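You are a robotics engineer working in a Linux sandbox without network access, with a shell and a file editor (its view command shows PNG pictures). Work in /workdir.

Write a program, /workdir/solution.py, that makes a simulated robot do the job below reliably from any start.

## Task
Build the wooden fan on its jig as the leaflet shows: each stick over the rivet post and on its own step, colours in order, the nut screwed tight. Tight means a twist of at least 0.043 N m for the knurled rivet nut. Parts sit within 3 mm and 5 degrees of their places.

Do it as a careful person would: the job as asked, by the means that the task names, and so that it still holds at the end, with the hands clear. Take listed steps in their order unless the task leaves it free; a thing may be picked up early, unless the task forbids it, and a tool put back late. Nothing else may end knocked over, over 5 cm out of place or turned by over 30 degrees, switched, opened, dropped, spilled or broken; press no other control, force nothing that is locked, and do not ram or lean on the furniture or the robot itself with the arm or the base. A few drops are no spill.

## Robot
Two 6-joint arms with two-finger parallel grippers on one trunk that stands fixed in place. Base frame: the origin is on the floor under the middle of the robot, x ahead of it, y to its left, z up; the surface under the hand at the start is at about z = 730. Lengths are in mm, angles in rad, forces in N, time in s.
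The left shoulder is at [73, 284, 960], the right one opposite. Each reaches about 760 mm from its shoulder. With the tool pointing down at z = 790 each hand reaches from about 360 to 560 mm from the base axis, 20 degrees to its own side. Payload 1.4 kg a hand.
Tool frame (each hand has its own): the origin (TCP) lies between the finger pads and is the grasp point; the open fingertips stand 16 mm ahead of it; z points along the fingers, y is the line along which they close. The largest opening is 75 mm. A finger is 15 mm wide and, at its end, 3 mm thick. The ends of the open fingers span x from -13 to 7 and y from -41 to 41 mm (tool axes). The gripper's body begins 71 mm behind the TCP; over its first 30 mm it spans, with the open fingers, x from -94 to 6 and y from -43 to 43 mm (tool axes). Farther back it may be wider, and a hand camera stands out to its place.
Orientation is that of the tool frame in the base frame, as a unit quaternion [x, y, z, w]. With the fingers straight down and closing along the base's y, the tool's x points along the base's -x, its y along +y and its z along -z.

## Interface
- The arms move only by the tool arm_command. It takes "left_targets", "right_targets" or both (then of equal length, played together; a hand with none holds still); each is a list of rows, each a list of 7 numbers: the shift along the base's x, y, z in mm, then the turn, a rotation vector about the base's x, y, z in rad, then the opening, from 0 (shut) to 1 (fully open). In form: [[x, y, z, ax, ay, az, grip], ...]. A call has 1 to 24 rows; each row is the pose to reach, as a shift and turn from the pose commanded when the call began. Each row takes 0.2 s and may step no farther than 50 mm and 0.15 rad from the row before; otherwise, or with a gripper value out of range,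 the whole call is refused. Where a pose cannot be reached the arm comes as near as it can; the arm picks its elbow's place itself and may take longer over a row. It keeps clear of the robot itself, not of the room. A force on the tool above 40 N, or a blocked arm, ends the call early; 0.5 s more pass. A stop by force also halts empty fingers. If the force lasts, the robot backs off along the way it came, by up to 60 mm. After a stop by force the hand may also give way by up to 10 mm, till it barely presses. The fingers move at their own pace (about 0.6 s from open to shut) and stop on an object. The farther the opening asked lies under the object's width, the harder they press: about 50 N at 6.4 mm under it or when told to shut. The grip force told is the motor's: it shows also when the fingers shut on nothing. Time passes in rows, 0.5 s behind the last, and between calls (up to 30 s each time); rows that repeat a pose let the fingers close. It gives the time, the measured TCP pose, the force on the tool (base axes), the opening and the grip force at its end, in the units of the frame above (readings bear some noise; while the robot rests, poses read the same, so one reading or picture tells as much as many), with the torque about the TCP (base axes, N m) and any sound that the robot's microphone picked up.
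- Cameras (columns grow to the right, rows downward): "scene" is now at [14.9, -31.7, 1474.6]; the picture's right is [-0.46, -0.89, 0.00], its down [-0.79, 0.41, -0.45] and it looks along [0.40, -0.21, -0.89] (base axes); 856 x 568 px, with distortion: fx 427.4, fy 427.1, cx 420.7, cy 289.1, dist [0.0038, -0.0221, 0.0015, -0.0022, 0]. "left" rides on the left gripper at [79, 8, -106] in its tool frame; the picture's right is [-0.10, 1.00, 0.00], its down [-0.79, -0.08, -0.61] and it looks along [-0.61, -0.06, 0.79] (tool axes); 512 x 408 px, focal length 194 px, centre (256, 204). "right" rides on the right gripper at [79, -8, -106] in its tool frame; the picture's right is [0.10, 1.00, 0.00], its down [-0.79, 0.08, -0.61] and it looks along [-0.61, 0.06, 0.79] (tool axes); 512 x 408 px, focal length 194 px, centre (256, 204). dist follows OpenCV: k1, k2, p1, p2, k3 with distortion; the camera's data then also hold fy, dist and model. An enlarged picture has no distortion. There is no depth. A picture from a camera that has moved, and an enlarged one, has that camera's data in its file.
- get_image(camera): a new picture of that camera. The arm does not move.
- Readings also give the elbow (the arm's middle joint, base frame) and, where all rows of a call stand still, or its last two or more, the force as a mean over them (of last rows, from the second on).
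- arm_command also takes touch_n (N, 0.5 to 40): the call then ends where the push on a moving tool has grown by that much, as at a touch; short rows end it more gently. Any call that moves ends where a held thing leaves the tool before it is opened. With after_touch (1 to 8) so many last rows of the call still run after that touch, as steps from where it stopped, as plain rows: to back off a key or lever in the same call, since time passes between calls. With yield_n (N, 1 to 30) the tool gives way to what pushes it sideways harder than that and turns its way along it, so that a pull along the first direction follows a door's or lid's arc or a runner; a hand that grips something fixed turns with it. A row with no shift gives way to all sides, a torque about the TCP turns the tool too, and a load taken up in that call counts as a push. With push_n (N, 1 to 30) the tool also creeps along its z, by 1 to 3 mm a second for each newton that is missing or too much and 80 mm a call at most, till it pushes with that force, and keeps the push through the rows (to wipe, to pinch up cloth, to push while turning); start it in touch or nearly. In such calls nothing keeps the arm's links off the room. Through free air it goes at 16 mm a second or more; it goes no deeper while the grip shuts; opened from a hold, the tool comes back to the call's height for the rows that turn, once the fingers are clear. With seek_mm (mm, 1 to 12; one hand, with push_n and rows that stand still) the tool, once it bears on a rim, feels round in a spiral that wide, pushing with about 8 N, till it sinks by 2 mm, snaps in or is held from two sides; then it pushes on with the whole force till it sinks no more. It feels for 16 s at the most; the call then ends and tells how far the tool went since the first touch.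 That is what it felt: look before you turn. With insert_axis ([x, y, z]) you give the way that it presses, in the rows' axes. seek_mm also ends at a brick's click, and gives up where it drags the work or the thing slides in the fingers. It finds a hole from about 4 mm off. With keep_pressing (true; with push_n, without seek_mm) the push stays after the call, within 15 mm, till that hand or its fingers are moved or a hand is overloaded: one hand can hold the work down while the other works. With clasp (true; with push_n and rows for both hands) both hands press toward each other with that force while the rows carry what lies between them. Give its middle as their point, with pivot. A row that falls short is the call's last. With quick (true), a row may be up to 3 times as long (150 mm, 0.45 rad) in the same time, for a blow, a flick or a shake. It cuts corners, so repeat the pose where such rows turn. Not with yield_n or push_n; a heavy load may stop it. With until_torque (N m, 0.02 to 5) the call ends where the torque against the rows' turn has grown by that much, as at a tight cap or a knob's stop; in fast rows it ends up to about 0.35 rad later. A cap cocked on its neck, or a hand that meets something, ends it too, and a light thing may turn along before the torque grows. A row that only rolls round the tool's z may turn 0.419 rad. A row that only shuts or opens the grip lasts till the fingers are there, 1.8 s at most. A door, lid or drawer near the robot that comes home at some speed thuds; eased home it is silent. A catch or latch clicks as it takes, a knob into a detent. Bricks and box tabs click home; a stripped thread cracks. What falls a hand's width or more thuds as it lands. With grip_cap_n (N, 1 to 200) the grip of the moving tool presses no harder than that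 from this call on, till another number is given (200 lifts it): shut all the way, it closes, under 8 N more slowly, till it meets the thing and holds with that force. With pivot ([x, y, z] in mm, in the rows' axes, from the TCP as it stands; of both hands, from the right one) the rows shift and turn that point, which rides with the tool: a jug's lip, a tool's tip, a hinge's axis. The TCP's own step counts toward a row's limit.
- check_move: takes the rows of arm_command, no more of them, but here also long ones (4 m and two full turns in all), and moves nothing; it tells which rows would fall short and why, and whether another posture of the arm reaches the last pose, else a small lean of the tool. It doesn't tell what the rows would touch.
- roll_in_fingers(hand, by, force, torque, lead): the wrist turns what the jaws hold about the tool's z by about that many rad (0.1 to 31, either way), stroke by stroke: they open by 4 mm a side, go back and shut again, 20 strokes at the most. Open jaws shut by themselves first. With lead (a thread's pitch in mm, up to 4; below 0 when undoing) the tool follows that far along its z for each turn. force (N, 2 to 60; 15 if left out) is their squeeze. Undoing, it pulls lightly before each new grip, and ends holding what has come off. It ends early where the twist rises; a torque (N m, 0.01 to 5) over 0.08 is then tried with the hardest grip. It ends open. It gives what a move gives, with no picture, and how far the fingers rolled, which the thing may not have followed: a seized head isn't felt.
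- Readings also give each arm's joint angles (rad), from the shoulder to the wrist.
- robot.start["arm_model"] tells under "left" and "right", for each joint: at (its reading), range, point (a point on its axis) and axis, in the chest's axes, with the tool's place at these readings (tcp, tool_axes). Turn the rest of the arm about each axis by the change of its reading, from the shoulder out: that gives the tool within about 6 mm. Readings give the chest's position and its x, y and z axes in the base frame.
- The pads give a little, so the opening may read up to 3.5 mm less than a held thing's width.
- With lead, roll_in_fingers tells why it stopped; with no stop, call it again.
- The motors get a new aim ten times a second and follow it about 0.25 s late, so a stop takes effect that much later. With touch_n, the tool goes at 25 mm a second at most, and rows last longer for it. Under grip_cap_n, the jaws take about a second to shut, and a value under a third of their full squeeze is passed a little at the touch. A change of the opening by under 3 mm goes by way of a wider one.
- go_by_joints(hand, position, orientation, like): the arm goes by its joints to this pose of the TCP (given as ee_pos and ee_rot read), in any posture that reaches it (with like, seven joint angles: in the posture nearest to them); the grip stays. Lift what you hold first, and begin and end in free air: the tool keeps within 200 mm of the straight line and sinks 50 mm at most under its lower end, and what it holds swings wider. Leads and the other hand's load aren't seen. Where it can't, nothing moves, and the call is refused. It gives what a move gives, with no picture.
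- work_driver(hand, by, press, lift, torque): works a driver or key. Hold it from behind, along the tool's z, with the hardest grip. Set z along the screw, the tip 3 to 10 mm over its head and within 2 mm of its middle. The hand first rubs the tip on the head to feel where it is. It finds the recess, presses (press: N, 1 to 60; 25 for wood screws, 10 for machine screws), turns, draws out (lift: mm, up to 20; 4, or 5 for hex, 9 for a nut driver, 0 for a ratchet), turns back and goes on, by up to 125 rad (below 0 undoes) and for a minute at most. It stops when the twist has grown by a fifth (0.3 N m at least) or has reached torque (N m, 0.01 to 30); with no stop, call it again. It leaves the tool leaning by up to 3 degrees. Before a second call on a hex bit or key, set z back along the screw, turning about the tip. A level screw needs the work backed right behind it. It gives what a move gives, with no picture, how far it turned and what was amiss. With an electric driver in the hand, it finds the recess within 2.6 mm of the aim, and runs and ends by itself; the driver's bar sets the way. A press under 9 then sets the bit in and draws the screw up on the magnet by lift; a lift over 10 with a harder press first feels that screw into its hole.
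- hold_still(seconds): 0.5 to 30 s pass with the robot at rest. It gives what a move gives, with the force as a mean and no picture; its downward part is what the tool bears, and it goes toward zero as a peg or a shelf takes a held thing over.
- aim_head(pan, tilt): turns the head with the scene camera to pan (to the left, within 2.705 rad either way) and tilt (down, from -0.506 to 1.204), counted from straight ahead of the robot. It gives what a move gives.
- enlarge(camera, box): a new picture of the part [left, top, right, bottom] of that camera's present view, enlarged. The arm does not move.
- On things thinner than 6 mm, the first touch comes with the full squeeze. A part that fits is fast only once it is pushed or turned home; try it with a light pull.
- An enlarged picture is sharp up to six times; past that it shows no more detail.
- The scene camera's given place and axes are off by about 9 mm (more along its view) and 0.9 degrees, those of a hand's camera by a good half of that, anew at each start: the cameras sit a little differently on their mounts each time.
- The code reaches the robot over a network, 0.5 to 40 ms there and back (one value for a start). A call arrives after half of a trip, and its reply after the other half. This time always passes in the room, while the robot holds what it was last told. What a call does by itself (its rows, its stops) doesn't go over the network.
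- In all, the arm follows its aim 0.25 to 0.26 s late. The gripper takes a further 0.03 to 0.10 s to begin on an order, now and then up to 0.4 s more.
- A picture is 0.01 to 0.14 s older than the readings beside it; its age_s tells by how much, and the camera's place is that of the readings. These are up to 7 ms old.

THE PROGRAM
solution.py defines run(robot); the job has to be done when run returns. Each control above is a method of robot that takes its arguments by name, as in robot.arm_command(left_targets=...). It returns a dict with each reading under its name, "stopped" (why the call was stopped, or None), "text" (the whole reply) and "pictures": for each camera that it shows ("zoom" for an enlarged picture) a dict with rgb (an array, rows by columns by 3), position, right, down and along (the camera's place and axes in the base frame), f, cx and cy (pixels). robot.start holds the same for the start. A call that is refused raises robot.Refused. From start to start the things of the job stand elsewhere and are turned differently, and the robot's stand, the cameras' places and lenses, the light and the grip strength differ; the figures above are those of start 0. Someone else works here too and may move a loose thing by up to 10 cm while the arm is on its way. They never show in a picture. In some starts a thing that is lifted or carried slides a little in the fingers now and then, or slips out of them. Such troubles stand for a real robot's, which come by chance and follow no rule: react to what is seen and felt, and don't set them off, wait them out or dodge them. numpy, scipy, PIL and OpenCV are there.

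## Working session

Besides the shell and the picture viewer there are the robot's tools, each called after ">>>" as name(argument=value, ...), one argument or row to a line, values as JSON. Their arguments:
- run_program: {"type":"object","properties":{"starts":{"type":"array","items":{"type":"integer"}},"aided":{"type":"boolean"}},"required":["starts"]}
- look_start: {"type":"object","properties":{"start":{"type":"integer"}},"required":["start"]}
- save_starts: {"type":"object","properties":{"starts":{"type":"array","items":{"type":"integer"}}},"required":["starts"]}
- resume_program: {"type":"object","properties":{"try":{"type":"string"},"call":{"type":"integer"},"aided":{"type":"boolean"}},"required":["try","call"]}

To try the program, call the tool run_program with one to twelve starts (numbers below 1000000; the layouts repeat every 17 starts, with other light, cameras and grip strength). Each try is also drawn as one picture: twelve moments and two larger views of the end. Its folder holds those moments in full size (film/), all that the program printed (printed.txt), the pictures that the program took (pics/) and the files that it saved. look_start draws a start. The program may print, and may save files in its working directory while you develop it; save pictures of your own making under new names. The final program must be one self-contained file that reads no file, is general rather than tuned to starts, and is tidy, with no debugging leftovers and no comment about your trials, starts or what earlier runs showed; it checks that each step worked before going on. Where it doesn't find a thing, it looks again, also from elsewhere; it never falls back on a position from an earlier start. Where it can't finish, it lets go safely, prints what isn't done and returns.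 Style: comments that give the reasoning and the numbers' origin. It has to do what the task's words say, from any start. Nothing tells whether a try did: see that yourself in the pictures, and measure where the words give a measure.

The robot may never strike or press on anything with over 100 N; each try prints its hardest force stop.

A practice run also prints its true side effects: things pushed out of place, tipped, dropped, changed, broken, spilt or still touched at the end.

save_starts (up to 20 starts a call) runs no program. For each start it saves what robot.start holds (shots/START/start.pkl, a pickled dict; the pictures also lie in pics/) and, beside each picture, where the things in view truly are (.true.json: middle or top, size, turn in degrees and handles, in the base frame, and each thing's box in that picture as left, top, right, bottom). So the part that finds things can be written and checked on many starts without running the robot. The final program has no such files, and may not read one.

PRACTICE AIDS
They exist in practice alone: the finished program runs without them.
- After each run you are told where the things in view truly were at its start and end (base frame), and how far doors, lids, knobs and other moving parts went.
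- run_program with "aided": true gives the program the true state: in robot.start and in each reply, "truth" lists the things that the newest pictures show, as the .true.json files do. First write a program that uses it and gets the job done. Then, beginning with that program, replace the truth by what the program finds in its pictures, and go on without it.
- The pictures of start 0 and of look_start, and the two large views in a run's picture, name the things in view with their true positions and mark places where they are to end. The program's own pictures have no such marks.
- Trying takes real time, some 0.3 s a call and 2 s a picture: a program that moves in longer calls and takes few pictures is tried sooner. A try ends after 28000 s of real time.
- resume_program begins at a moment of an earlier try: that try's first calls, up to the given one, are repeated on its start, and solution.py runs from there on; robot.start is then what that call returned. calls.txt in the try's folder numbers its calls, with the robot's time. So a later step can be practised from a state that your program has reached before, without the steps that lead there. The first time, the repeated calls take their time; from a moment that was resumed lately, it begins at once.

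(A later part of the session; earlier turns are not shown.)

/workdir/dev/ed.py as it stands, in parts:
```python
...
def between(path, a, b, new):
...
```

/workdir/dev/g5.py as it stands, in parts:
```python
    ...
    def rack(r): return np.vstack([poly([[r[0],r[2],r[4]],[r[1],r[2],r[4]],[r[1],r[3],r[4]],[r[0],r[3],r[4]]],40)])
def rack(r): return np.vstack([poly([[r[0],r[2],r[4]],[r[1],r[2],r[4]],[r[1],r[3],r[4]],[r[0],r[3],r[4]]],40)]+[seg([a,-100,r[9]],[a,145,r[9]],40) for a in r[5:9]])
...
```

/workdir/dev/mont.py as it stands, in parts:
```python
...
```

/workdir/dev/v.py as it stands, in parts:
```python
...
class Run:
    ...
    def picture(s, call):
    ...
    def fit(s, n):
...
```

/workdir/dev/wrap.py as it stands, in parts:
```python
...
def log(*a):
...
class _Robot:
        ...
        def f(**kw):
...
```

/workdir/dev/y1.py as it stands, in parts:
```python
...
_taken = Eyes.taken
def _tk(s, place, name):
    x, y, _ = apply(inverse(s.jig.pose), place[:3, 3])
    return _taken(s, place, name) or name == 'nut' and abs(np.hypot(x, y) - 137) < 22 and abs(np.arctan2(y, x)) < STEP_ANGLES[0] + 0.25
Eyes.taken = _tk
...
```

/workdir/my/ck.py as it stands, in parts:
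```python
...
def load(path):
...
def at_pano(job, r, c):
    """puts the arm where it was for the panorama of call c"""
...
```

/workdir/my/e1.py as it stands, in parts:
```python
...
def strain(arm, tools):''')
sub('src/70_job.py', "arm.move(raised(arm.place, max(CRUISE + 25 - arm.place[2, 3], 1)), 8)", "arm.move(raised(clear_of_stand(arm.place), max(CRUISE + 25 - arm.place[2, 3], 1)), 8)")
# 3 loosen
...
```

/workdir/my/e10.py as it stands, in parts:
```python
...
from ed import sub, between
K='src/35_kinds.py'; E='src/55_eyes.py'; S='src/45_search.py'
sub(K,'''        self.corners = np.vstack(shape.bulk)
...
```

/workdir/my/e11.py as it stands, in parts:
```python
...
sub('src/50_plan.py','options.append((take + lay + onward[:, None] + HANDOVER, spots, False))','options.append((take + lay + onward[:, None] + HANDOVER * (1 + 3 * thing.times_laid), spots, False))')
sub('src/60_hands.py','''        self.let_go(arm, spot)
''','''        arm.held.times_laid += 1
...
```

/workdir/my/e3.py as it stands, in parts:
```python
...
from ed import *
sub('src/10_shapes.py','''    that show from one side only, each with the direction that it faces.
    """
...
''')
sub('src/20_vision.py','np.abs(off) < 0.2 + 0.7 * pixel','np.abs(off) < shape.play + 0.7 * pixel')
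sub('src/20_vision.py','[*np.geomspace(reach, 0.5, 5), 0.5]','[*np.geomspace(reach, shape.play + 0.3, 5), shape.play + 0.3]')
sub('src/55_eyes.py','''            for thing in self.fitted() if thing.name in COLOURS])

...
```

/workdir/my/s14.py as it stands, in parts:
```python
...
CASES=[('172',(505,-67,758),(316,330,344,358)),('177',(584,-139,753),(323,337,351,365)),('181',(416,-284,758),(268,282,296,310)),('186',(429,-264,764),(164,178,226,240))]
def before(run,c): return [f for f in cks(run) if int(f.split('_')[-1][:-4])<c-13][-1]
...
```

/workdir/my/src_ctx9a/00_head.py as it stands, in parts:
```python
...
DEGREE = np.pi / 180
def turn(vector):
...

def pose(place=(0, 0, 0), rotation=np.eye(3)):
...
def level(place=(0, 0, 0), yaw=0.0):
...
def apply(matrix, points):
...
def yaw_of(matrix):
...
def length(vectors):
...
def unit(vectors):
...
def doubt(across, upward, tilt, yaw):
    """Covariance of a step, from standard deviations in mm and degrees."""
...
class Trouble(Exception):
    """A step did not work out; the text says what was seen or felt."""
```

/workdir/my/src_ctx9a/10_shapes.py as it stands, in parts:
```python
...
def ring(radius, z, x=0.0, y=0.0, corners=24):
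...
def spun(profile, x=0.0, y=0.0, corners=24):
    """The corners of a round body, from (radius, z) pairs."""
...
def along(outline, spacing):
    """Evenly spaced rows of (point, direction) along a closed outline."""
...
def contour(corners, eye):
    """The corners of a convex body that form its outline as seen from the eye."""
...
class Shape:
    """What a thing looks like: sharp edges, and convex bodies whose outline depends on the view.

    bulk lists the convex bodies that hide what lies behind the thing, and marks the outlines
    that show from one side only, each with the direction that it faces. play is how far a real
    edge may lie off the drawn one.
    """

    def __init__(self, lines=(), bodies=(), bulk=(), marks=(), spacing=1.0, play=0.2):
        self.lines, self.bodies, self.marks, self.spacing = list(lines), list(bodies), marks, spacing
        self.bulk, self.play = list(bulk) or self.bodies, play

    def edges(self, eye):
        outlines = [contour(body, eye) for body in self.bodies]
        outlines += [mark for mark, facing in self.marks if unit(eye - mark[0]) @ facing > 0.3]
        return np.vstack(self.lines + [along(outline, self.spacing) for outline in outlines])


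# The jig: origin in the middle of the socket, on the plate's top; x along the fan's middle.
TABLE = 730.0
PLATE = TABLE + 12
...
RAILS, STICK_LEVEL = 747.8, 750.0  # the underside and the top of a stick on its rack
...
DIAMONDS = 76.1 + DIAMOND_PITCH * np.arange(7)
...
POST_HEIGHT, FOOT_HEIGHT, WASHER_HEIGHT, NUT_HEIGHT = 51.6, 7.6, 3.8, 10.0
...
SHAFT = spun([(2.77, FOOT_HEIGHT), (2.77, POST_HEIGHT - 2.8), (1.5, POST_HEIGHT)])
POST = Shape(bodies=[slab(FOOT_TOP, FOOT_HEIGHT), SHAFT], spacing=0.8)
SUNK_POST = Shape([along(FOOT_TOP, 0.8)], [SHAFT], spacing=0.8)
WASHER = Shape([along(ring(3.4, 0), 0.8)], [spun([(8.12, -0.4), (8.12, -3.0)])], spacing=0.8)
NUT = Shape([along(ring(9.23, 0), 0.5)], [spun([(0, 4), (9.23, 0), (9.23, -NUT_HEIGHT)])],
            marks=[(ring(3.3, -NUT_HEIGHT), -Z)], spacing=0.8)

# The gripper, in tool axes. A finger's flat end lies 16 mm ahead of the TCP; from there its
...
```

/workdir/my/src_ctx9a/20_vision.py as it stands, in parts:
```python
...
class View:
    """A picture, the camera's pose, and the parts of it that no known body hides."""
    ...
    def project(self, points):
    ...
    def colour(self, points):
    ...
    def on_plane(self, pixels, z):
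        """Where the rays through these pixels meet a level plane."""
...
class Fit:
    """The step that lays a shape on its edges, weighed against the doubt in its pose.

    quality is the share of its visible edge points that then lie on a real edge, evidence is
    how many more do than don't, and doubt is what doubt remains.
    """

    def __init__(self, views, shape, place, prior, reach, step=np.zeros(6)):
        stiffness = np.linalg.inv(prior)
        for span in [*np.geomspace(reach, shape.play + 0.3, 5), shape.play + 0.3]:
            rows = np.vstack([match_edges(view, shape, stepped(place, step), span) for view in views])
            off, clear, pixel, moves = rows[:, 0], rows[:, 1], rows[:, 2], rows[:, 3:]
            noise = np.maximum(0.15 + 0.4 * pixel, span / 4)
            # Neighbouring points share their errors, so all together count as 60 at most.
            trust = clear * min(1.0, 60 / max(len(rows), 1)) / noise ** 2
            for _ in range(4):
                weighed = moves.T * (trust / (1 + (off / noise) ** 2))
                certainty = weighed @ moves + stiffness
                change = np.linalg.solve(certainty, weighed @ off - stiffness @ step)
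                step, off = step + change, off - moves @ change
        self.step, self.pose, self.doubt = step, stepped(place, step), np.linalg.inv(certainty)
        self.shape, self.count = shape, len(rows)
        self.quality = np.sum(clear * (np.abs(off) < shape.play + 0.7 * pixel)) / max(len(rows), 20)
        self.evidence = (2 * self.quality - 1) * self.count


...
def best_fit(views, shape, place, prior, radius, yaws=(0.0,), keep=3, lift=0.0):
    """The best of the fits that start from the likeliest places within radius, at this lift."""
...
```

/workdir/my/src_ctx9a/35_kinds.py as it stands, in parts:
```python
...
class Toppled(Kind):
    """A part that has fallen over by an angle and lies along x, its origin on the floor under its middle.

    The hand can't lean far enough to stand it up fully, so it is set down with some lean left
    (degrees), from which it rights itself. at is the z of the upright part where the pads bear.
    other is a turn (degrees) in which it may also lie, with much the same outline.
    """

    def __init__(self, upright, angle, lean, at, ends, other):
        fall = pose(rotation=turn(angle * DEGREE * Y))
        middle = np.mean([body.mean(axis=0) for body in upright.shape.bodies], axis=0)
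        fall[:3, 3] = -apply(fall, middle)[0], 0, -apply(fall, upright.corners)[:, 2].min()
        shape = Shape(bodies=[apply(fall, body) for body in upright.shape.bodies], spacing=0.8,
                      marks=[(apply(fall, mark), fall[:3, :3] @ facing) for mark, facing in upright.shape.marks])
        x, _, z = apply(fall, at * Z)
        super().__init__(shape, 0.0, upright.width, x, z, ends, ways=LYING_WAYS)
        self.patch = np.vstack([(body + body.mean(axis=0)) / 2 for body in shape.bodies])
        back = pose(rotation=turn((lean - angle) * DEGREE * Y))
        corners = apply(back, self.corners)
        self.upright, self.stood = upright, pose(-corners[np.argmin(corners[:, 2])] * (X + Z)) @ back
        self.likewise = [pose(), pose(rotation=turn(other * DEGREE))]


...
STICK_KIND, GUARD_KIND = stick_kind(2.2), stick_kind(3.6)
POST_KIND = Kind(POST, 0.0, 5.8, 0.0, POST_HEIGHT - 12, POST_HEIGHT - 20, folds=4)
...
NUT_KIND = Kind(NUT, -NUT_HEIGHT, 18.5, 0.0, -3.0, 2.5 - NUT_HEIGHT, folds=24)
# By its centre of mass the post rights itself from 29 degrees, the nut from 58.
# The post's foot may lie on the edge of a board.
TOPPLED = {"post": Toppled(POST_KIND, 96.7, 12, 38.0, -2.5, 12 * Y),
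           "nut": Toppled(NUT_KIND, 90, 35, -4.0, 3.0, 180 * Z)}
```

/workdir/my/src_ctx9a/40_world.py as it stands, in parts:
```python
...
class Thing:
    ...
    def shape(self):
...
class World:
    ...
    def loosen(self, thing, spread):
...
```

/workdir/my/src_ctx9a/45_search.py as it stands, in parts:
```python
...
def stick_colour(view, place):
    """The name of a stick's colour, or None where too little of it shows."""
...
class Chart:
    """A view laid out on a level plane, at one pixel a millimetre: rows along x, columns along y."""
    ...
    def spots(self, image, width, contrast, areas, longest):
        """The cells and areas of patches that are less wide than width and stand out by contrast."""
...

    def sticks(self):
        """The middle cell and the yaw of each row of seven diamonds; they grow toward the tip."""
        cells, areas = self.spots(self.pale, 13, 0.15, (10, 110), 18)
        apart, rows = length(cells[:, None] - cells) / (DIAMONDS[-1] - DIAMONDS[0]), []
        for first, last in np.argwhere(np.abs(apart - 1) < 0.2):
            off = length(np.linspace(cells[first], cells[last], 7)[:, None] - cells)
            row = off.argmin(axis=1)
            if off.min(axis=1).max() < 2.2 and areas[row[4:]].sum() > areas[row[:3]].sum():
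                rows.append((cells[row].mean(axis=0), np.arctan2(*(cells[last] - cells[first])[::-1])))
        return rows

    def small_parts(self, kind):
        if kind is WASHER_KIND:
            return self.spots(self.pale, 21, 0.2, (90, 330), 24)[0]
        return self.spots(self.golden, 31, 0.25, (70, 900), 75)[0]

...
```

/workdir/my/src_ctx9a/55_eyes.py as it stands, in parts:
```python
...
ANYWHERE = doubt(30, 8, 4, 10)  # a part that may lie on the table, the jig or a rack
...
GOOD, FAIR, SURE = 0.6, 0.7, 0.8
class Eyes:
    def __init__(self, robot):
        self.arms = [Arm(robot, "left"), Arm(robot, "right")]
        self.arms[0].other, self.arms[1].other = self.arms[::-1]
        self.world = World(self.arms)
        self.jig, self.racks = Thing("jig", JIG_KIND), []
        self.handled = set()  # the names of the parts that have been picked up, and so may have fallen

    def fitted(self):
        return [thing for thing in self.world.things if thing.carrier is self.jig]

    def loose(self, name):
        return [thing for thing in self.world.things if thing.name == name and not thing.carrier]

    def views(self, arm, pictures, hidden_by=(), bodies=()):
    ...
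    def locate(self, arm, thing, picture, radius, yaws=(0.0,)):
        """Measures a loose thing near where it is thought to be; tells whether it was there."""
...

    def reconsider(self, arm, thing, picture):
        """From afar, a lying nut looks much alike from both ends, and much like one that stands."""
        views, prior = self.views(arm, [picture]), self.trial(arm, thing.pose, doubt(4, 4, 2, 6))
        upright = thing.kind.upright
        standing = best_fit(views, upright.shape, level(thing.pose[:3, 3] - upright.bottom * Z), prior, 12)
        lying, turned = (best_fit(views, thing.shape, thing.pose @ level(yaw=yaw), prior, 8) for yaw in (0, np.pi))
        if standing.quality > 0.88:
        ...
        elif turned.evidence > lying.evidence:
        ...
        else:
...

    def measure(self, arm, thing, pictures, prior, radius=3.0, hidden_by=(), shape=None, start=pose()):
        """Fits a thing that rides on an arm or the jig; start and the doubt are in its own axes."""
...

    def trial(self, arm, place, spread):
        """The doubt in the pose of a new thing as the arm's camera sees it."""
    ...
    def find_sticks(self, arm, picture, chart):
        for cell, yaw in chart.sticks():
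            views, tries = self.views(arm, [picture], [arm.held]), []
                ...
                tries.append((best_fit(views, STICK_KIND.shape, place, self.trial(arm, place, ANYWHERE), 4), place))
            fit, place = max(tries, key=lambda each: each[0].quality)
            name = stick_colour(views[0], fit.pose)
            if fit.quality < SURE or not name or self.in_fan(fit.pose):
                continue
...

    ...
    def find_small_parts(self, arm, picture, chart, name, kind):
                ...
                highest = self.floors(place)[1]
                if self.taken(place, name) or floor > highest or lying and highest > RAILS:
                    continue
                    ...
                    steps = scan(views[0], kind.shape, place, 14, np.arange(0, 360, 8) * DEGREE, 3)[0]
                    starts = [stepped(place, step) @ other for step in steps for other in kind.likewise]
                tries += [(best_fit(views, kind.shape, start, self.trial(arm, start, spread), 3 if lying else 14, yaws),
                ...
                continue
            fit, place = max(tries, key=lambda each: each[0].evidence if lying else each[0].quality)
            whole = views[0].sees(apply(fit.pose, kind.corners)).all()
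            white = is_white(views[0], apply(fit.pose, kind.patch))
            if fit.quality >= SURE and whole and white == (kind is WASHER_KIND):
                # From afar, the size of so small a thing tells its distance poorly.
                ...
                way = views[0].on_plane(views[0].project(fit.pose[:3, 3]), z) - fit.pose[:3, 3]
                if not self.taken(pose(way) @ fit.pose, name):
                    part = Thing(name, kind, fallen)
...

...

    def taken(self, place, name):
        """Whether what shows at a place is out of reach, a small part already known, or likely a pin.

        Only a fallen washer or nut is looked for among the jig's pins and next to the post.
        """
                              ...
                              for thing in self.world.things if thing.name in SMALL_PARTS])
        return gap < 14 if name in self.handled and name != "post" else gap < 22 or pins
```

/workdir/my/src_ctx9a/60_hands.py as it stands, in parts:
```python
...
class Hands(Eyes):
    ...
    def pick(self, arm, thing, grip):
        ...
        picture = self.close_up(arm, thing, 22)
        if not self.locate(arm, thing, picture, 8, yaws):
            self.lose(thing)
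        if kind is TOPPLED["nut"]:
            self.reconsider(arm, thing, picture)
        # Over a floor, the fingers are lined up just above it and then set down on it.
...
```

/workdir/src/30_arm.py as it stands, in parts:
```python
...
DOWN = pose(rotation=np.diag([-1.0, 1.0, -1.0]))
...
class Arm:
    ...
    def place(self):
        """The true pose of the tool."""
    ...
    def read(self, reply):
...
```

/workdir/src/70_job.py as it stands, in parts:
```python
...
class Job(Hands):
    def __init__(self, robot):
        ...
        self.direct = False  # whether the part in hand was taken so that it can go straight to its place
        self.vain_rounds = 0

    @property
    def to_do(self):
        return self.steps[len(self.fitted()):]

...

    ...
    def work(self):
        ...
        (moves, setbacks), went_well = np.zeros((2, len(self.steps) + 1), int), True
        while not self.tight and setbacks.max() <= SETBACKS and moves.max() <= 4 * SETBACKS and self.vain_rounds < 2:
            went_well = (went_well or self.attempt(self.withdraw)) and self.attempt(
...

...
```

```bash
cd /workdir; cat dev/v.py | head -60; python3 dev/v.py 034_start172 4 0.6 c93 c132 c157 c162 c167 c173 c179 c184 c189 c194 c208; cp my/m.png my/m1.png;  python3 dev/v.py 034_start184 4 0.6 c153 c158 c163; python3 - <<'EOF'
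import cv2,numpy as np
a=cv2.imread('/workdir/my/m1.png'); b=cv2.imread('/workdir/my/m.png'); print(a.shape,b.shape)
w=max(a.shape[1],b.shape[1]); f=lambda i:cv2.copyMakeBorder(i,0,0,0,w-i.shape[1],0)
cv2.imwrite('/workdir/my/m.png',np.vstack([f(a),f(b)]))
EOF
```

```text
"""viewer: v.py RUN cols scale items...   items: c43 (picture of call 43), c40-50, f12 (fit overlay), f12-15"""
import zlib, sys, glob, json, pickle, re, os
sys.path.insert(0, '/workdir/dev')
from mont import mont
exec(''.join(open(f).read() for f in sorted(glob.glob('/workdir/src/*.py'))))
np.set_printoptions(precision=2, suppress=True, linewidth=200)
src = open('/workdir/dev/wrap.py').read(); exec(src[src.index('def overlay'):src.index('_best_fit =')]); exec(src[src.index('def dg'):src.index('class _Robot')])
class Run:
    def __init__(s, name):
        s.dir = glob.glob(f'/workdir/runs/{name}')[0]
        s.fits = pickle.load(open(s.dir + '/fits.pkl', 'rb')) if os.path.exists(s.dir + '/fits.pkl') else []
        fs = sorted(glob.glob(s.dir + '/pics/*zoom.png'), key=lambda f: int(f.split('/')[-1].split('_')[0]))
        calls = [int(l.split()[0].rstrip(':.')) for l in open(s.dir + '/calls.txt') if 'enlarge' in l]
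        s.files = dict(zip(calls[::-1], fs[::-1]))
        s.files.update({int(f.split('pano')[-1][:-4]): f for f in glob.glob(s.dir + '/pano*.jpg')})
    def picture(s, call):
        f = s.files[call]; d = json.load(open(f[:-4] + '.json')); d['rgb'] = cv2.imread(f)[:, :, ::-1].copy(); return Picture(d)
    def fit(s, n):
        d = s.fits[n]; vs = []
        for num, cam, free in d['views']:
            v = View(s.picture(num), cam); v.free = np.unpackbits(np.frombuffer(zlib.decompress(free), np.uint8) if isinstance(free, bytes) else free).reshape(v.free.shape); vs.append(v)
        return vs, (Shape(d['shape'], d.get('bodies') or (), spacing=.8) if d['name'] == 'other' else globals()[d['name'] + '_KIND'].shape), d
if __name__ == '__main__':
    ims, lab = [], []; r = Run(sys.argv[1])
    for a in sys.argv[4:]:
        if a[0] not in 'cf': r = Run(a); continue
        lo, hi = int(a[1:].split('-')[0]), int(a[1:].split('-')[-1])
        for n in range(lo, hi + 1):
            if a[0] == 'c':
                if n in r.files: ims.append((np.clip((cv2.imread(r.files[n]) / 255) ** .75 * 1.1, 0, 1) * 255).astype(np.uint8)); lab.append(f'c{n}')
            elif n < len(r.fits):
                vs, sh, d = r.fit(n); ims.append(overlay(vs[0], sh, stepped(d['place'], d['step']), f"{d['name']} q={d['q']:.2f}")); lab.append(f"f{n} c{d['views'][0][0]}")
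    mont(ims, '/workdir/my/m.png', int(sys.argv[2]), float(sys.argv[3]), lab)
(735, 1228, 3) (245, 1228, 3)
```

View /workdir/my/m.png

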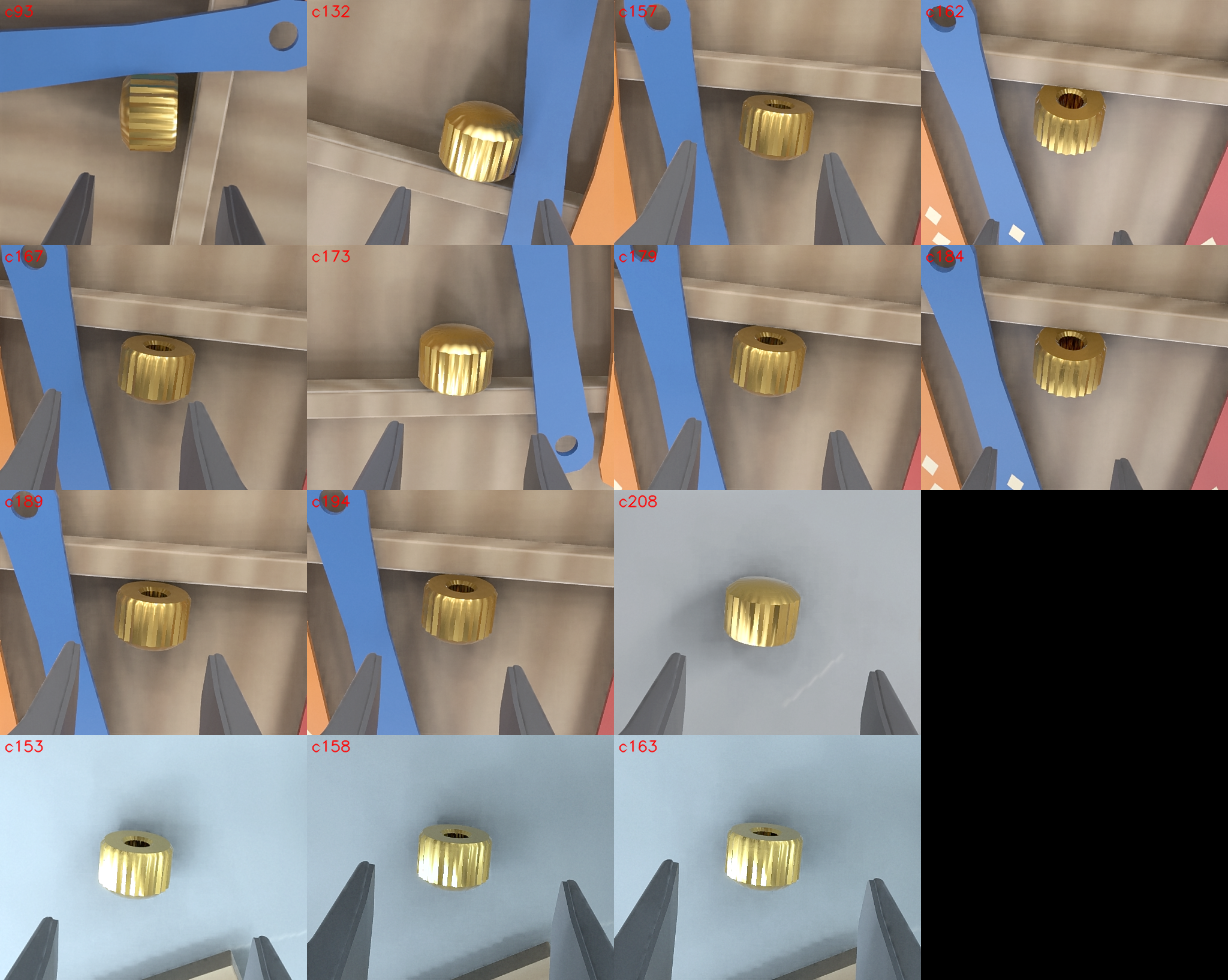

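```bash
cd /workdir; cat > my/r1.py <<'EOF'
exec(open('/workdir/my/ck.py').read())
for st,cs in (('172',(93,132,157,162,167,173,179,184,189,194,208)),('184',(153,158,163))):
    r=Run('034_start'+st)
    for c in cs:
        ds=[(n,d) for n,d in enumerate(r.fits) if d['views'][0][0]==c]
        n,d=ds[-2]; vs=[View(r.picture(c),d['views'][0][1])]; kind=TOPPLED['nut']; start=d['place']; prior=d['prior']
        fall=pose(rotation=turn(90*DEGREE*Y)); middle=np.mean([b.mean(axis=0) for b in NUT.bodies],axis=0); fall[:3,3]=-apply(fall,middle)[0],0,-apply(fall,NUT_KIND.corners)[:,2].min()
        shape=Shape(bodies=kind.shape.bodies,spacing=.8)
        fits=[best_fit(vs,shape,start@level(yaw=y*DEGREE),prior,8) for y in range(0,360,30)]
        f=max(fits,key=lambda f:f.quality); place=f.pose; fac=unit(vs[0].eye-place[:3,3])@place[:3,0]
        near=place if fac<0 else place@level([-2,0,0],np.pi)
        hole=vs[0].colour(apply(near@fall,spun([(1,-10),(2,-10),(3,-10)]))).sum(axis=1); face=vs[0].colour(apply(near@fall,ring(6.3,-10))).sum(axis=1)
        print(st,c,'stand',round(ds[-3][1]['q'],2),[round(x.quality,2) for x in fits],'best',np.argmax([x.quality for x in fits])*30,round(fac,2),'dark',round(np.percentile(hole,20)/np.median(face),2))
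EOF
python3 my/r1.py
```

```text
172 93 stand 0.61 [np.float64(0.76), np.float64(0.58), np.float64(0.62), np.float64(0.76), np.float64(0.57), np.float64(0.6), np.float64(0.69), np.float64(0.6), np.float64(0.57), np.float64(0.81), np.float64(0.57), np.float64(0.6)] best 270 0.03 dark 1.11
172 132 stand 0.69 [np.float64(0.86), np.float64(0.63), np.float64(0.66), np.float64(0.61), np.float64(0.63), np.float64(0.72), np.float64(0.74), np.float64(0.64), np.float64(0.63), np.float64(0.65), np.float64(0.64), np.float64(0.68)] best 0 -0.33 dark 1.46
172 157 stand 0.62 [np.float64(0.9), np.float64(0.63), np.float64(0.57), np.float64(0.55), np.float64(0.58), np.float64(0.54), np.float64(0.96), np.float64(0.56), np.float64(0.59), np.float64(0.72), np.float64(0.61), np.float64(0.64)] best 180 0.34 dark 0.28
172 162 stand 0.75 [np.float64(0.75), np.float64(0.51), np.float64(0.59), np.float64(0.7), np.float64(0.58), np.float64(0.58), np.float64(0.78), np.float64(0.52), np.float64(0.57), np.float64(0.67), np.float64(0.51), np.float64(0.59)] best 180 -0.65 dark 0.17
172 167 stand 0.68 [np.float64(0.97), np.float64(0.54), np.float64(0.62), np.float64(0.51), np.float64(0.53), np.float64(0.61), np.float64(0.93), np.float64(0.51), np.float64(0.61), np.float64(0.63), np.float64(0.55), np.float64(0.58)] best 0 -0.38 dark 0.26
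172 173 stand 0.67 [np.float64(0.88), np.float64(0.6), np.float64(0.61), np.float64(0.64), np.float64(0.64), np.float64(0.55), np.float64(0.86), np.float64(0.64), np.float64(0.67), np.float64(0.71), np.float64(0.56), np.float64(0.49)] best 0 -0.45 dark 0.89
172 179 stand 0.67 [np.float64(0.98), np.float64(0.55), np.float64(0.5), np.float64(0.62), np.float64(0.56), np.float64(0.59), np.float64(0.97), np.float64(0.55), np.float64(0.6), np.float64(0.58), np.float64(0.57), np.float64(0.58)] best 0 -0.4 dark 0.21
172 184 stand 0.66 [np.float64(0.78), np.float64(0.49), np.float64(0.52), np.float64(0.72), np.float64(0.58), np.float64(0.53), np.float64(0.77), np.float64(0.51), np.float64(0.62), np.float64(0.64), np.float64(0.55), np.float64(0.51)] best 0 0.54 dark 0.68
172 189 stand 0.65 [np.float64(0.96), np.float64(0.54), np.float64(0.58), np.float64(0.49), np.float64(0.55), np.float64(0.58), np.float64(0.98), np.float64(0.55), np.float64(0.61), np.float64(0.67), np.float64(0.56), np.float64(0.6)] best 180 0.35 dark 0.51
172 194 stand 0.68 [np.float64(1.0), np.float64(0.54), np.float64(0.62), np.float64(0.67), np.float64(0.57), np.float64(0.63), np.float64(0.99), np.float64(0.51), np.float64(0.56), np.float64(0.65), np.float64(0.56), np.float64(0.57)] best 0 0.4 dark 0.48
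172 208 stand 0.62 [np.float64(1.0), np.float64(0.44), np.float64(0.66), np.float64(0.61), np.float64(0.63), np.float64(0.64), np.float64(0.98), np.float64(0.52), np.float64(0.56), np.float64(0.71), np.float64(0.58), np.float64(0.49)] best 0 -0.41 dark 0.98
184 153 stand 0.65 [np.float64(0.93), np.float64(0.6), np.float64(0.59), np.float64(0.76), np.float64(0.59), np.float64(0.55), np.float64(0.94), np.float64(0.63), np.float64(0.6), np.float64(0.54), np.float64(0.49), np.float64(0.63)] best 180 0.36 dark 0.84
184 158 stand 0.69 [np.float64(0.87), np.float64(0.54), np.float64(0.63), np.float64(0.69), np.float64(0.61), np.float64(0.55), np.float64(0.92), np.float64(0.62), np.float64(0.56), np.float64(0.64), np.float64(0.57), np.float64(0.56)] best 180 -0.36 dark 0.07
184 163 stand 0.7 [np.float64(0.92), np.float64(0.61), np.float64(0.6), np.float64(0.77), np.float64(0.61), np.float64(0.6), np.float64(0.87), np.float64(0.5), np.float64(0.57), np.float64(0.67), np.float64(0.59), np.float64(0.59)] best 0 -0.34 dark 0.19
```

```bash
cd /workdir; cat > my/e2.py <<'EOF'
import sys; sys.path.insert(0,'/workdir/dev'); from ed import *
between('src/10_shapes.py', "    bulk lists the convex", "# The jig: origin", '''    bulk lists the convex bodies that hide what lies behind the thing. play is how far a real
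    edge may lie off the drawn one.
    """

    def __init__(self, lines=(), bodies=(), bulk=(), spacing=1.0, play=0.2):
        self.lines, self.bodies, self.spacing = list(lines), list(bodies), spacing
        self.bulk, self.play = list(bulk) or self.bodies, play

    def edges(self, eye):
        return np.vstack(self.lines + [along(contour(body, eye), self.spacing) for body in self.bodies])


''')
sub('src/10_shapes.py', ''')])],
            marks=[(ring(3.3, -NUT_HEIGHT), -Z)], spacing=0.8)''', ''')])], spacing=0.8)''')
sub('src/20_vision.py', '''    quality is the share of its visible edge points that then lie on a real edge, evidence is
    how many more do than don't, and doubt is what doubt remains.
''', '''    quality is the share of its visible edge points that then lie on a real edge, and doubt is
    what doubt remains.
''')
sub('src/20_vision.py', "        self.evidence = (2 * self.quality - 1) * self.count\n", "")
sub('src/35_kinds.py', '''    other is a turn (degrees) in which it may also lie, with much the same outline.
''', '''    slopes are the angles (degrees) at which it may lie, with one end on something higher.
''')
sub('src/35_kinds.py', "at, ends, other):", "at, ends, slopes=(0,)):")
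sub('src/35_kinds.py', '''spacing=0.8,
                      marks=[(apply(fall, mark), fall[:3, :3] @ facing) for mark, facing in upright.shape.marks])''', "spacing=0.8)")
sub('src/35_kinds.py', "        self.likewise = [pose(), pose(rotation=turn(other * DEGREE))]\n", "        self.fall, self.slopes = fall, [pose(rotation=turn(slope * DEGREE * Y)) for slope in slopes]\n")
between('src/35_kinds.py', "# The post's foot may lie", None, '''TOPPLED = {"post": Toppled(POST_KIND, 96.7, 12, 38.0, -2.5, (0, 12, -15)), "nut": Toppled(NUT_KIND, 90, 35, -4.0, 3.0)}

''')
between('src/55_eyes.py', "    def reconsider", "    def measure", '''    def reconsider(self, arm, nut, picture):
        """From afar, a lying nut looks much alike from all sides, and much like one that stands."""
        views, prior = self.views(arm, [picture]), self.trial(arm, nut.pose, doubt(4, 4, 2, 10))
        standing = best_fit(views, NUT, level(nut.pose[:3, 3] + NUT_HEIGHT * Z), prior, 12)
        if standing.quality > 0.88:
            nut.kind, nut.pose = NUT_KIND, level(standing.pose[:3, 3])
            raise Trouble("the nut stands, though it seemed to lie")
        # It is fitted with its hole toward the camera. If no dark spot shows there, that is the dome.
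        yaws = yaw_of(arm.place @ DOWN) + np.arange(-90, 90, 30) * DEGREE
        place = max((best_fit(views, nut.shape, level(nut.pose[:3, 3], yaw), prior, 8) for yaw in yaws),
                    key=lambda fit: fit.quality).pose
        end = spun([(radius, -NUT_HEIGHT) for radius in range(1, 7)])
        darkest, usual = np.percentile(views[0].colour(apply(place @ nut.kind.fall, end)).sum(axis=1), (5, 75))
        place = place @ level(yaw=np.pi * (darkest > 0.45 * usual))
        if place[:3, 0] @ nut.pose[:3, 0] < 0.9:
            nut.pose = place
            raise Trouble("the nut lies otherwise than it seemed")

''')
sub('src/55_eyes.py', "@ other for step in steps for other in kind.likewise]", "@ slope for step in steps for slope in kind.slopes]")
sub('src/55_eyes.py', "each[0].evidence if lying else each[0].quality", "each[0].quality")
EOF
python3 my/e2.py; dev/build.sh wrap y1; cat > my/r1.py <<'EOF'
exec(open('/workdir/my/ck.py').read())
for st,cs in (('172',(93,132,157,162,167,173,179,184,189,194,208)),('184',(153,158,163))):
    r=Run('034_start'+st)
    for c in cs:
        ds=[(n,d) for n,d in enumerate(r.fits) if d['views'][0][0]==c]
        n,d=ds[-2]; vs=[View(r.picture(c),d['views'][0][1])]; kind=TOPPLED['nut']; start=d['place']; prior=d['prior']
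        ahead=np.cross(Z,vs[0].camera[:3,0]); y0=np.arctan2(ahead[1],ahead[0])+0.1
        fits=[best_fit(vs,kind.shape,level(start[:3,3],y0+y*DEGREE),prior,8) for y in range(-90,90,30)]
        f=max(fits,key=lambda f:f.quality); place=f.pose; fac=unit(vs[0].eye-place[:3,3])@place[:3,0]
        end = spun([(radius, -NUT_HEIGHT) for radius in range(1, 7)])
        darkest, usual = np.percentile(vs[0].colour(apply(place @ kind.fall, end)).sum(axis=1), (5, 75))
        print(st,c,[float(round(x.quality,2)) for x in fits],round(fac,2),'dark',round(darkest/usual,2))
EOF
python3 my/r1.py
```

```text
172 93 [0.81, 0.59, 0.64, 0.75, 0.63, 0.6] 0.03 dark 0.6
172 132 [0.6, 0.51, 0.68, 0.65, 0.6, 0.66] 0.33 dark 0.36
172 157 [0.52, 0.53, 0.69, 0.93, 0.49, 0.66] 0.28 dark 0.65
172 162 [0.65, 0.56, 0.63, 0.73, 0.54, 0.65] 0.57 dark 0.68
172 167 [0.62, 0.53, 0.61, 0.95, 0.51, 0.6] 0.36 dark 0.64
172 173 [0.73, 0.55, 0.62, 0.87, 0.58, 0.64] 0.43 dark 0.37
172 179 [0.63, 0.49, 0.73, 0.97, 0.5, 0.63] 0.4 dark 0.67
172 184 [0.63, 0.55, 0.72, 0.7, 0.52, 0.51] 0.56 dark 0.63
172 189 [0.5, 0.49, 0.61, 0.98, 0.5, 0.62] 0.35 dark 0.63
172 194 [0.61, 0.49, 0.56, 1.0, 0.45, 0.57] 0.4 dark 0.65
172 208 [0.56, 0.53, 0.89, 0.98, 0.54, 0.59] 0.38 dark 0.41
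184 153 [0.56, 0.7, 0.95, 0.93, 0.5, 0.66] 0.37 dark 0.45
184 158 [0.59, 0.58, 0.62, 0.88, 0.45, 0.68] 0.32 dark 0.35
184 163 [0.56, 0.68, 0.58, 0.87, 0.59, 0.69] 0.29 dark 0.35
```

```bash
cd /workdir; sed -i 's/ahead=np.cross/ahead=-np.cross/' my/r1.py; python3 my/r1.py
```

```text
172 93 [0.76, 0.58, 0.65, 0.73, 0.64, 0.58] -0.09 dark 0.29
172 132 [0.69, 0.66, 0.72, 0.8, 0.67, 0.63] -0.37 dark 0.41
172 157 [0.62, 0.56, 0.59, 0.68, 0.57, 0.71] -0.2 dark 0.39
172 162 [0.6, 0.56, 0.62, 0.74, 0.53, 0.65] -0.63 dark 0.12
172 167 [0.58, 0.51, 0.71, 0.96, 0.56, 0.55] -0.38 dark 0.19
172 173 [0.63, 0.55, 0.54, 0.92, 0.58, 0.68] -0.46 dark 0.82
172 179 [0.65, 0.45, 0.76, 0.99, 0.48, 0.63] -0.41 dark 0.16
172 184 [0.61, 0.49, 0.71, 0.73, 0.46, 0.58] -0.57 dark 0.06
172 189 [0.53, 0.57, 0.61, 0.97, 0.53, 0.66] -0.37 dark 0.19
172 194 [0.55, 0.53, 0.98, 0.99, 0.55, 0.64] -0.42 dark 0.15
172 208 [0.61, 0.55, 0.87, 0.97, 0.57, 0.65] -0.44 dark 0.86
184 153 [0.58, 0.48, 0.59, 0.94, 0.5, 0.64] -0.38 dark 0.03
184 158 [0.53, 0.65, 0.61, 0.92, 0.48, 0.7] -0.35 dark 0.05
184 163 [0.52, 0.63, 0.65, 0.93, 0.58, 0.64] -0.33 dark 0.14
```

```bash
cd /workdir; sed -i 's/range(-90,90,30)/range(-90,90,15)/; s/\[float(round(x.quality,2)) for x in fits\]/round(f.quality,2)/' my/r1.py; python3 my/r1.py; python3 - <<'EOF'
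import sys; sys.path.insert(0,'/workdir/dev'); from ed import *
sub('src/55_eyes.py','np.arange(-90, 90, 30)','np.arange(-90, 90, 15)')
sub('src/55_eyes.py','darkest > 0.45 * usual','darkest > 0.33 * usual')
# tilted sticks
between('src/45_search.py','    def sticks(self):','    def small_parts','''    def sticks(self, leeway):
        """The end cells of each row of seven diamonds; they grow toward the tip.

        leeway is the share by which a row may look longer or shorter than on a rack.
        """
        cells, areas = self.spots(self.pale, 13, 0.15, (10, 110), 18)
        apart, rows = length(cells[:, None] - cells) / np.ptp(DIAMONDS), []
        for first, last in np.argwhere(np.abs(apart - 1) < leeway):
            off = length(np.linspace(cells[first], cells[last], 7)[:, None] - cells)
            row = off.argmin(axis=1)
            if off.min(axis=1).max() < 1.5 + 3.5 * leeway and areas[row[4:]].sum() > areas[row[:3]].sum():
                rows.append(cells[[first, last]])
        return rows

    def stick_poses(self, view, ends, slopes):
        """The poses of a stick with its row of diamonds between these cells, at each slope that fits."""
        pixels, row = self.view.project(self.corner + np.c_[ends, [0, 0]]), np.ptp(DIAMONDS)
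        poses = []
        for slope in slopes:
            # Along the lines of sight, only one height gives the row its length.
            tries = [view.on_plane(pixels, z + np.array([[-0.5], [0.5]]) * row * np.sin(slope))
                     for z in np.arange(TABLE + 2 + row * abs(np.sin(slope)) / 2, PLATE + 45)]
            first, last = min(tries, key=lambda pair: abs(length(pair[1] - pair[0]) - row))
            if abs(length(last - first) - row) < 4:
                poses.append(level((first + last) / 2, np.arctan2(*(last - first)[1::-1]))
                             @ pose(rotation=turn(-slope * Y)) @ pose(-DIAMONDS[3] * X))
        return poses

''')
EOF
cat > my/s15.py <<'EOF'
exec(open('/workdir/my/s14.py').read().split("if __name__")[0])
for st,p,cs in CASES:
    run='034_start'+st; r=Run(run)
    for c in cs:
        job=load(before(run,c)); arm,pic=at_pano(job,r,c); v=job.views(arm,[pic])[0]; ch=Chart(v); rows=ch.sticks(0.45); out=[]
        for ends in rows:
            if length(ch.corner[:2]+ends.mean(0)-p[:2])<70:
                t=time.time(); ps=ch.stick_poses(v,ends,np.arange(-21,22,7)*DEGREE)
                fits=[best_fit([v],STICK_KIND.shape,q,job.trial(arm,q,doubt(30,8,7,10)),4) for q in ps]
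                out.append((round(length(ends[1]-ends[0])/75.6,2),[(round(-np.arcsin(-q[2,0])/DEGREE),round(float(f.quality),2)) for q,f in zip(ps,fits)],round(time.time()-t,1)))
        print(st,c,len(rows),len(ch.sticks(0.2)),out)
EOF
python3 my/s15.py
```

```text
172 93 0.76 -0.09 dark 0.29
172 132 0.8 -0.41 dark 0.31
172 157 0.86 -0.33 dark 0.29
172 162 0.8 -0.62 dark 0.12
172 167 0.96 -0.38 dark 0.21
172 173 0.92 -0.46 dark 0.82
172 179 0.99 -0.41 dark 0.16
172 184 0.8 -0.54 dark 0.06
172 189 0.97 -0.37 dark 0.18
172 194 0.99 -0.42 dark 0.15
172 208 1.0 -0.41 dark 0.88
184 153 0.94 -0.38 dark 0.03
184 158 0.92 -0.35 dark 0.05
184 163 0.93 -0.33 dark 0.14
172 316 7 7 []
172 330 6 5 [(np.float64(1.25), [(7, 0.77), (14, 0.85), (21, 0.83)], 0.1)]
172 344 1 0 [(np.float64(1.29), [(7, 0.94), (14, 0.94)], 0.1)]
172 358 5 5 []
177 323 6 6 []
177 337 5 4 [(np.float64(0.72), [(-21, 0.8), (-14, 0.86)], 0.1)]
177 351 6 5 [(np.float64(0.67), [(-14, 0.86)], 0.0)]
177 365 3 1 [(np.float64(0.62), [(-14, 0.92)], 0.0), (np.float64(0.77), [(-14, 0.62), (-7, 0.57)], 0.1)]
181 268 0 0 []
181 282 18 10 [(np.float64(0.82), [(-21, 0.8), (-14, 0.82)], 0.1)]
181 296 10 10 []
181 310 6 5 [(np.float64(0.75), [(-21, 0.91), (-14, 0.9)], 0.1)]
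186 164 6 6 [(np.float64(0.89), [(-21, 0.73), (-14, 0.93), (-7, 0.9)], 0.1)]
186 178 11 11 [(np.float64(0.84), [(-21, 0.96), (-14, 0.96)], 0.1)]
186 226 5 5 []
186 240 1 1 []
```

```bash
cd /workdir; cat > my/e3.py <<'EOF'
import sys; sys.path.insert(0,'/workdir/dev'); from ed import *
sub('src/55_eyes.py','''        darkest, usual = np.percentile(views[0].colour(apply(place @ nut.kind.fall, end)).sum(axis=1), (5, 75))
        place = place @ level(yaw=np.pi * (darkest > 0.33 * usual))
''','''        middle, face = (views[0].colour(apply(place @ nut.kind.fall, spun([(r, -NUT_HEIGHT) for r in radii]))).sum(axis=1)
                        for radii in ((1, 2, 3), (5, 7)))
        place = place @ level(yaw=np.pi * (np.percentile(middle, 5) > 0.5 * np.median(face)))
''')
sub('src/55_eyes.py','''        end = spun([(radius, -NUT_HEIGHT) for radius in range(1, 7)])
''','')
between('src/55_eyes.py','        for cell, yaw in chart.sticks():','            name = stick_colour(views[0], fit.pose)','''        # A stick that has fallen may lie at a slope, and higher or lower than on its rack.
        leeway, slopes = (0.45, np.arange(-21, 22, 7) * DEGREE) if self.handled else (0.2, [])
        for ends in chart.sticks(leeway):
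            views, yaw = self.views(arm, [picture], [arm.held]), np.arctan2(*(ends[1] - ends[0])[::-1])
            on_rack = chart.place(views[0], ends.mean(axis=0), STICK_LEVEL, yaw) @ pose(-DIAMONDS[3] * X)
            tries = [(best_fit(views, STICK_KIND.shape, place, self.trial(arm, place, ANYWHERE), 4), place)
                     for place in [on_rack, *chart.stick_poses(views[0], ends, slopes)]]
            fit, place = max(tries, key=lambda each: each[0].quality - 0.2 * abs(each[1][2, 0]))
''')
# thresholds
sub('src/55_eyes.py','''        self.handled = set()  # the names of the parts that have been picked up, and so may have fallen
''','''        self.handled = set()  # the names of the parts that have been picked up, and so may have fallen
        self.vain_rounds = 0  # how often in a row looking round has not shown what is needed

    @property
    def enough(self):
        """What is half hidden fits less well, so a search asks for less when it has been in vain."""
        return SURE - 0.05 * self.vain_rounds
''')
sub('src/55_eyes.py','if fit.quality < SURE or not name or','if fit.quality < self.enough or not name or')
sub('src/55_eyes.py','if fit.quality >= SURE and whole','if fit.quality >= self.enough and whole')
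sub('src/70_job.py','''        self.vain_rounds = 0

    @property''','''
    @property''')
sub('src/70_job.py','self.vain_rounds < 2','self.vain_rounds < 3')
sub('src/60_hands.py','''        if not self.locate(arm, thing, picture, 8, yaws):
''','''        if not self.locate(arm, thing, picture, 8, yaws):
            if thing.strayed:  # something may hide it from this side
                arm.shunned.append(arm.place)
''')
sub('src/55_eyes.py','if self.taken(place, name) or floor','if self.taken(place, name, lying) or floor')
sub('src/55_eyes.py','self.taken(pose(way) @ fit.pose, name)','self.taken(pose(way) @ fit.pose, name, lying)')
sub('src/55_eyes.py','def taken(self, place, name):','def taken(self, place, name, lying):')
sub('src/55_eyes.py','Only a fallen washer or nut is looked for among',"Only what has fallen, and can't be mistaken for them, is looked for among")
sub('src/55_eyes.py','if name in self.handled and name != "post" else','if name in self.handled and (lying or name != "post") else')
sub('dev/y1.py','def _tk(s, place, name):','def _tk(s, place, name, lying):')
sub('dev/y1.py','_taken(s, place, name)','_taken(s, place, name, lying)')
sub('my/r1.py','''        darkest, usual = np.percentile(vs[0].colour(apply(place @ kind.fall, end)).sum(axis=1), (5, 75))
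''','''        middle, face = (vs[0].colour(apply(place @ kind.fall, spun([(q, -NUT_HEIGHT) for q in radii]))).sum(axis=1) for radii in ((1, 2, 3), (5, 7))); darkest,usual=np.percentile(middle,5),np.median(face)
''')
EOF
python3 my/e3.py; dev/build.sh wrap y1; python3 my/r1.py; cat > my/s15.py <<'EOF'
exec(open('/workdir/my/s14.py').read().split("if __name__")[0])
for st,p,cs in CASES:
    run='034_start'+st; r=Run(run)
    for c in cs:
        job=load(before(run,c)); job.vain_rounds=0; arm,pic=at_pano(job,r,c); v=job.views(arm,[pic])[0]; ch=Chart(v); n=len(job.world.things); old=list(job.world.things)
        for t in job.world.things: job.world.loosen(t,doubt(3,.3,.01,2))
        t0=time.time(); job.find_sticks(arm,pic,ch)
        print(st,c,p,[(t.name,apply(t.pose,80*X).round().tolist(),round(np.arcsin(t.pose[2,0])/DEGREE),round(np.arcsin(t.pose[2,1])/DEGREE)) for t in job.world.things if t not in old],round(time.time()-t0,1))
        if c==cs[0]: print('   ',[l.strip()[-200:] for l in open(r.dir+'/log.txt') if 'truth' in l and f'c{c-12}]' in l])
EOF
python3 my/s15.py
```

```text
172 93 0.76 -0.09 dark 0.66
172 132 0.8 -0.41 dark 1.54
172 157 0.86 -0.33 dark 0.27
172 162 0.8 -0.62 dark 0.1
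172 167 0.96 -0.38 dark 0.14
172 173 0.92 -0.46 dark 0.88
172 179 0.99 -0.41 dark 0.15
172 184 0.8 -0.54 dark 0.05
172 189 0.97 -0.37 dark 0.16
172 194 0.99 -0.42 dark 0.12
172 208 1.0 -0.41 dark 0.95
184 153 0.94 -0.38 dark 0.02
184 158 0.92 -0.35 dark 0.04
184 163 0.93 -0.33 dark 0.08
172 316 (505, -67, 758) [] 0.8
    ["[ 354.3 c304]   truth [('orange fa', [505.0, -67.0, 758.0], -3.0, 10), ('orange fa', [405.0, 274.0, 749.0], -90.0, 0)]"]
172 330 (505, -67, 758) [('orange', [515.0, -69.0, 755.0], 11, -2)] 1.0
172 344 (505, -67, 758) [('orange', [505.0, -69.0, 762.0], 9, -2)] 0.1
172 358 (505, -67, 758) [] 0.9
177 323 (584, -139, 753) [] 1.0
    ["[ 402.9 c311]   truth [('green fan', [584.0, -139.0, 753.0], -16.0, 15), ('green fan', [617.0, 273.0, 749.0], -92.0, 0)]"]
177 337 (584, -139, 753) [('green', [580.0, -144.0, 761.0], -15, 8)] 0.7
177 351 (584, -139, 753) [('green', [586.0, -141.0, 754.0], -15, 3)] 0.8
177 365 (584, -139, 753) [('green', [585.0, -143.0, 756.0], -14, 2)] 0.3
181 268 (416, -284, 758) [] 0.0
    ["[ 236.2 c256]   truth [('green fan', [416.0, -284.0, 758.0], -47.0, 19), ('green fan', [515.0, 74.0, 749.0], -90.0, 0)]"]
181 282 (416, -284, 758) [('green', [418.0, -286.0, 758.0], -17, 1)] 2.1
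181 296 (416, -284, 758) [] 1.0
181 310 (416, -284, 758) [('green', [417.0, -285.0, 763.0], -18, -4)] 0.8
186 164 (429, -264, 764) [('blue', [400.0, -377.0, 751.0], 0, -5), ('red', [424.0, -266.0, 763.0], -14, 7)] 0.8
    ["[ 133.0 c152]   truth [('red fan s', [397.0, 224.0, 749.0], -90.0, 0), ('red fan s', [429.0, -264.0, 764.0], -67.0, 16)]"]
186 178 (429, -264, 764) [('red', [425.0, -265.0, 765.0], -15, 6)] 1.3
186 226 (429, -264, 764) [('orange', [366.0, 224.0, 750.0], 0, -1), ('blue', [450.0, 222.0, 751.0], 0, 0), ('guard', [492.0, 221.0, 752.0], 0, 0), ('yellow', [534.0, 220.0, 751.0], 0, 0)] 1.5
186 240 (429, -264, 764) [('orange', [358.0, 222.0, 750.0], 0, -1)] 0.3
```

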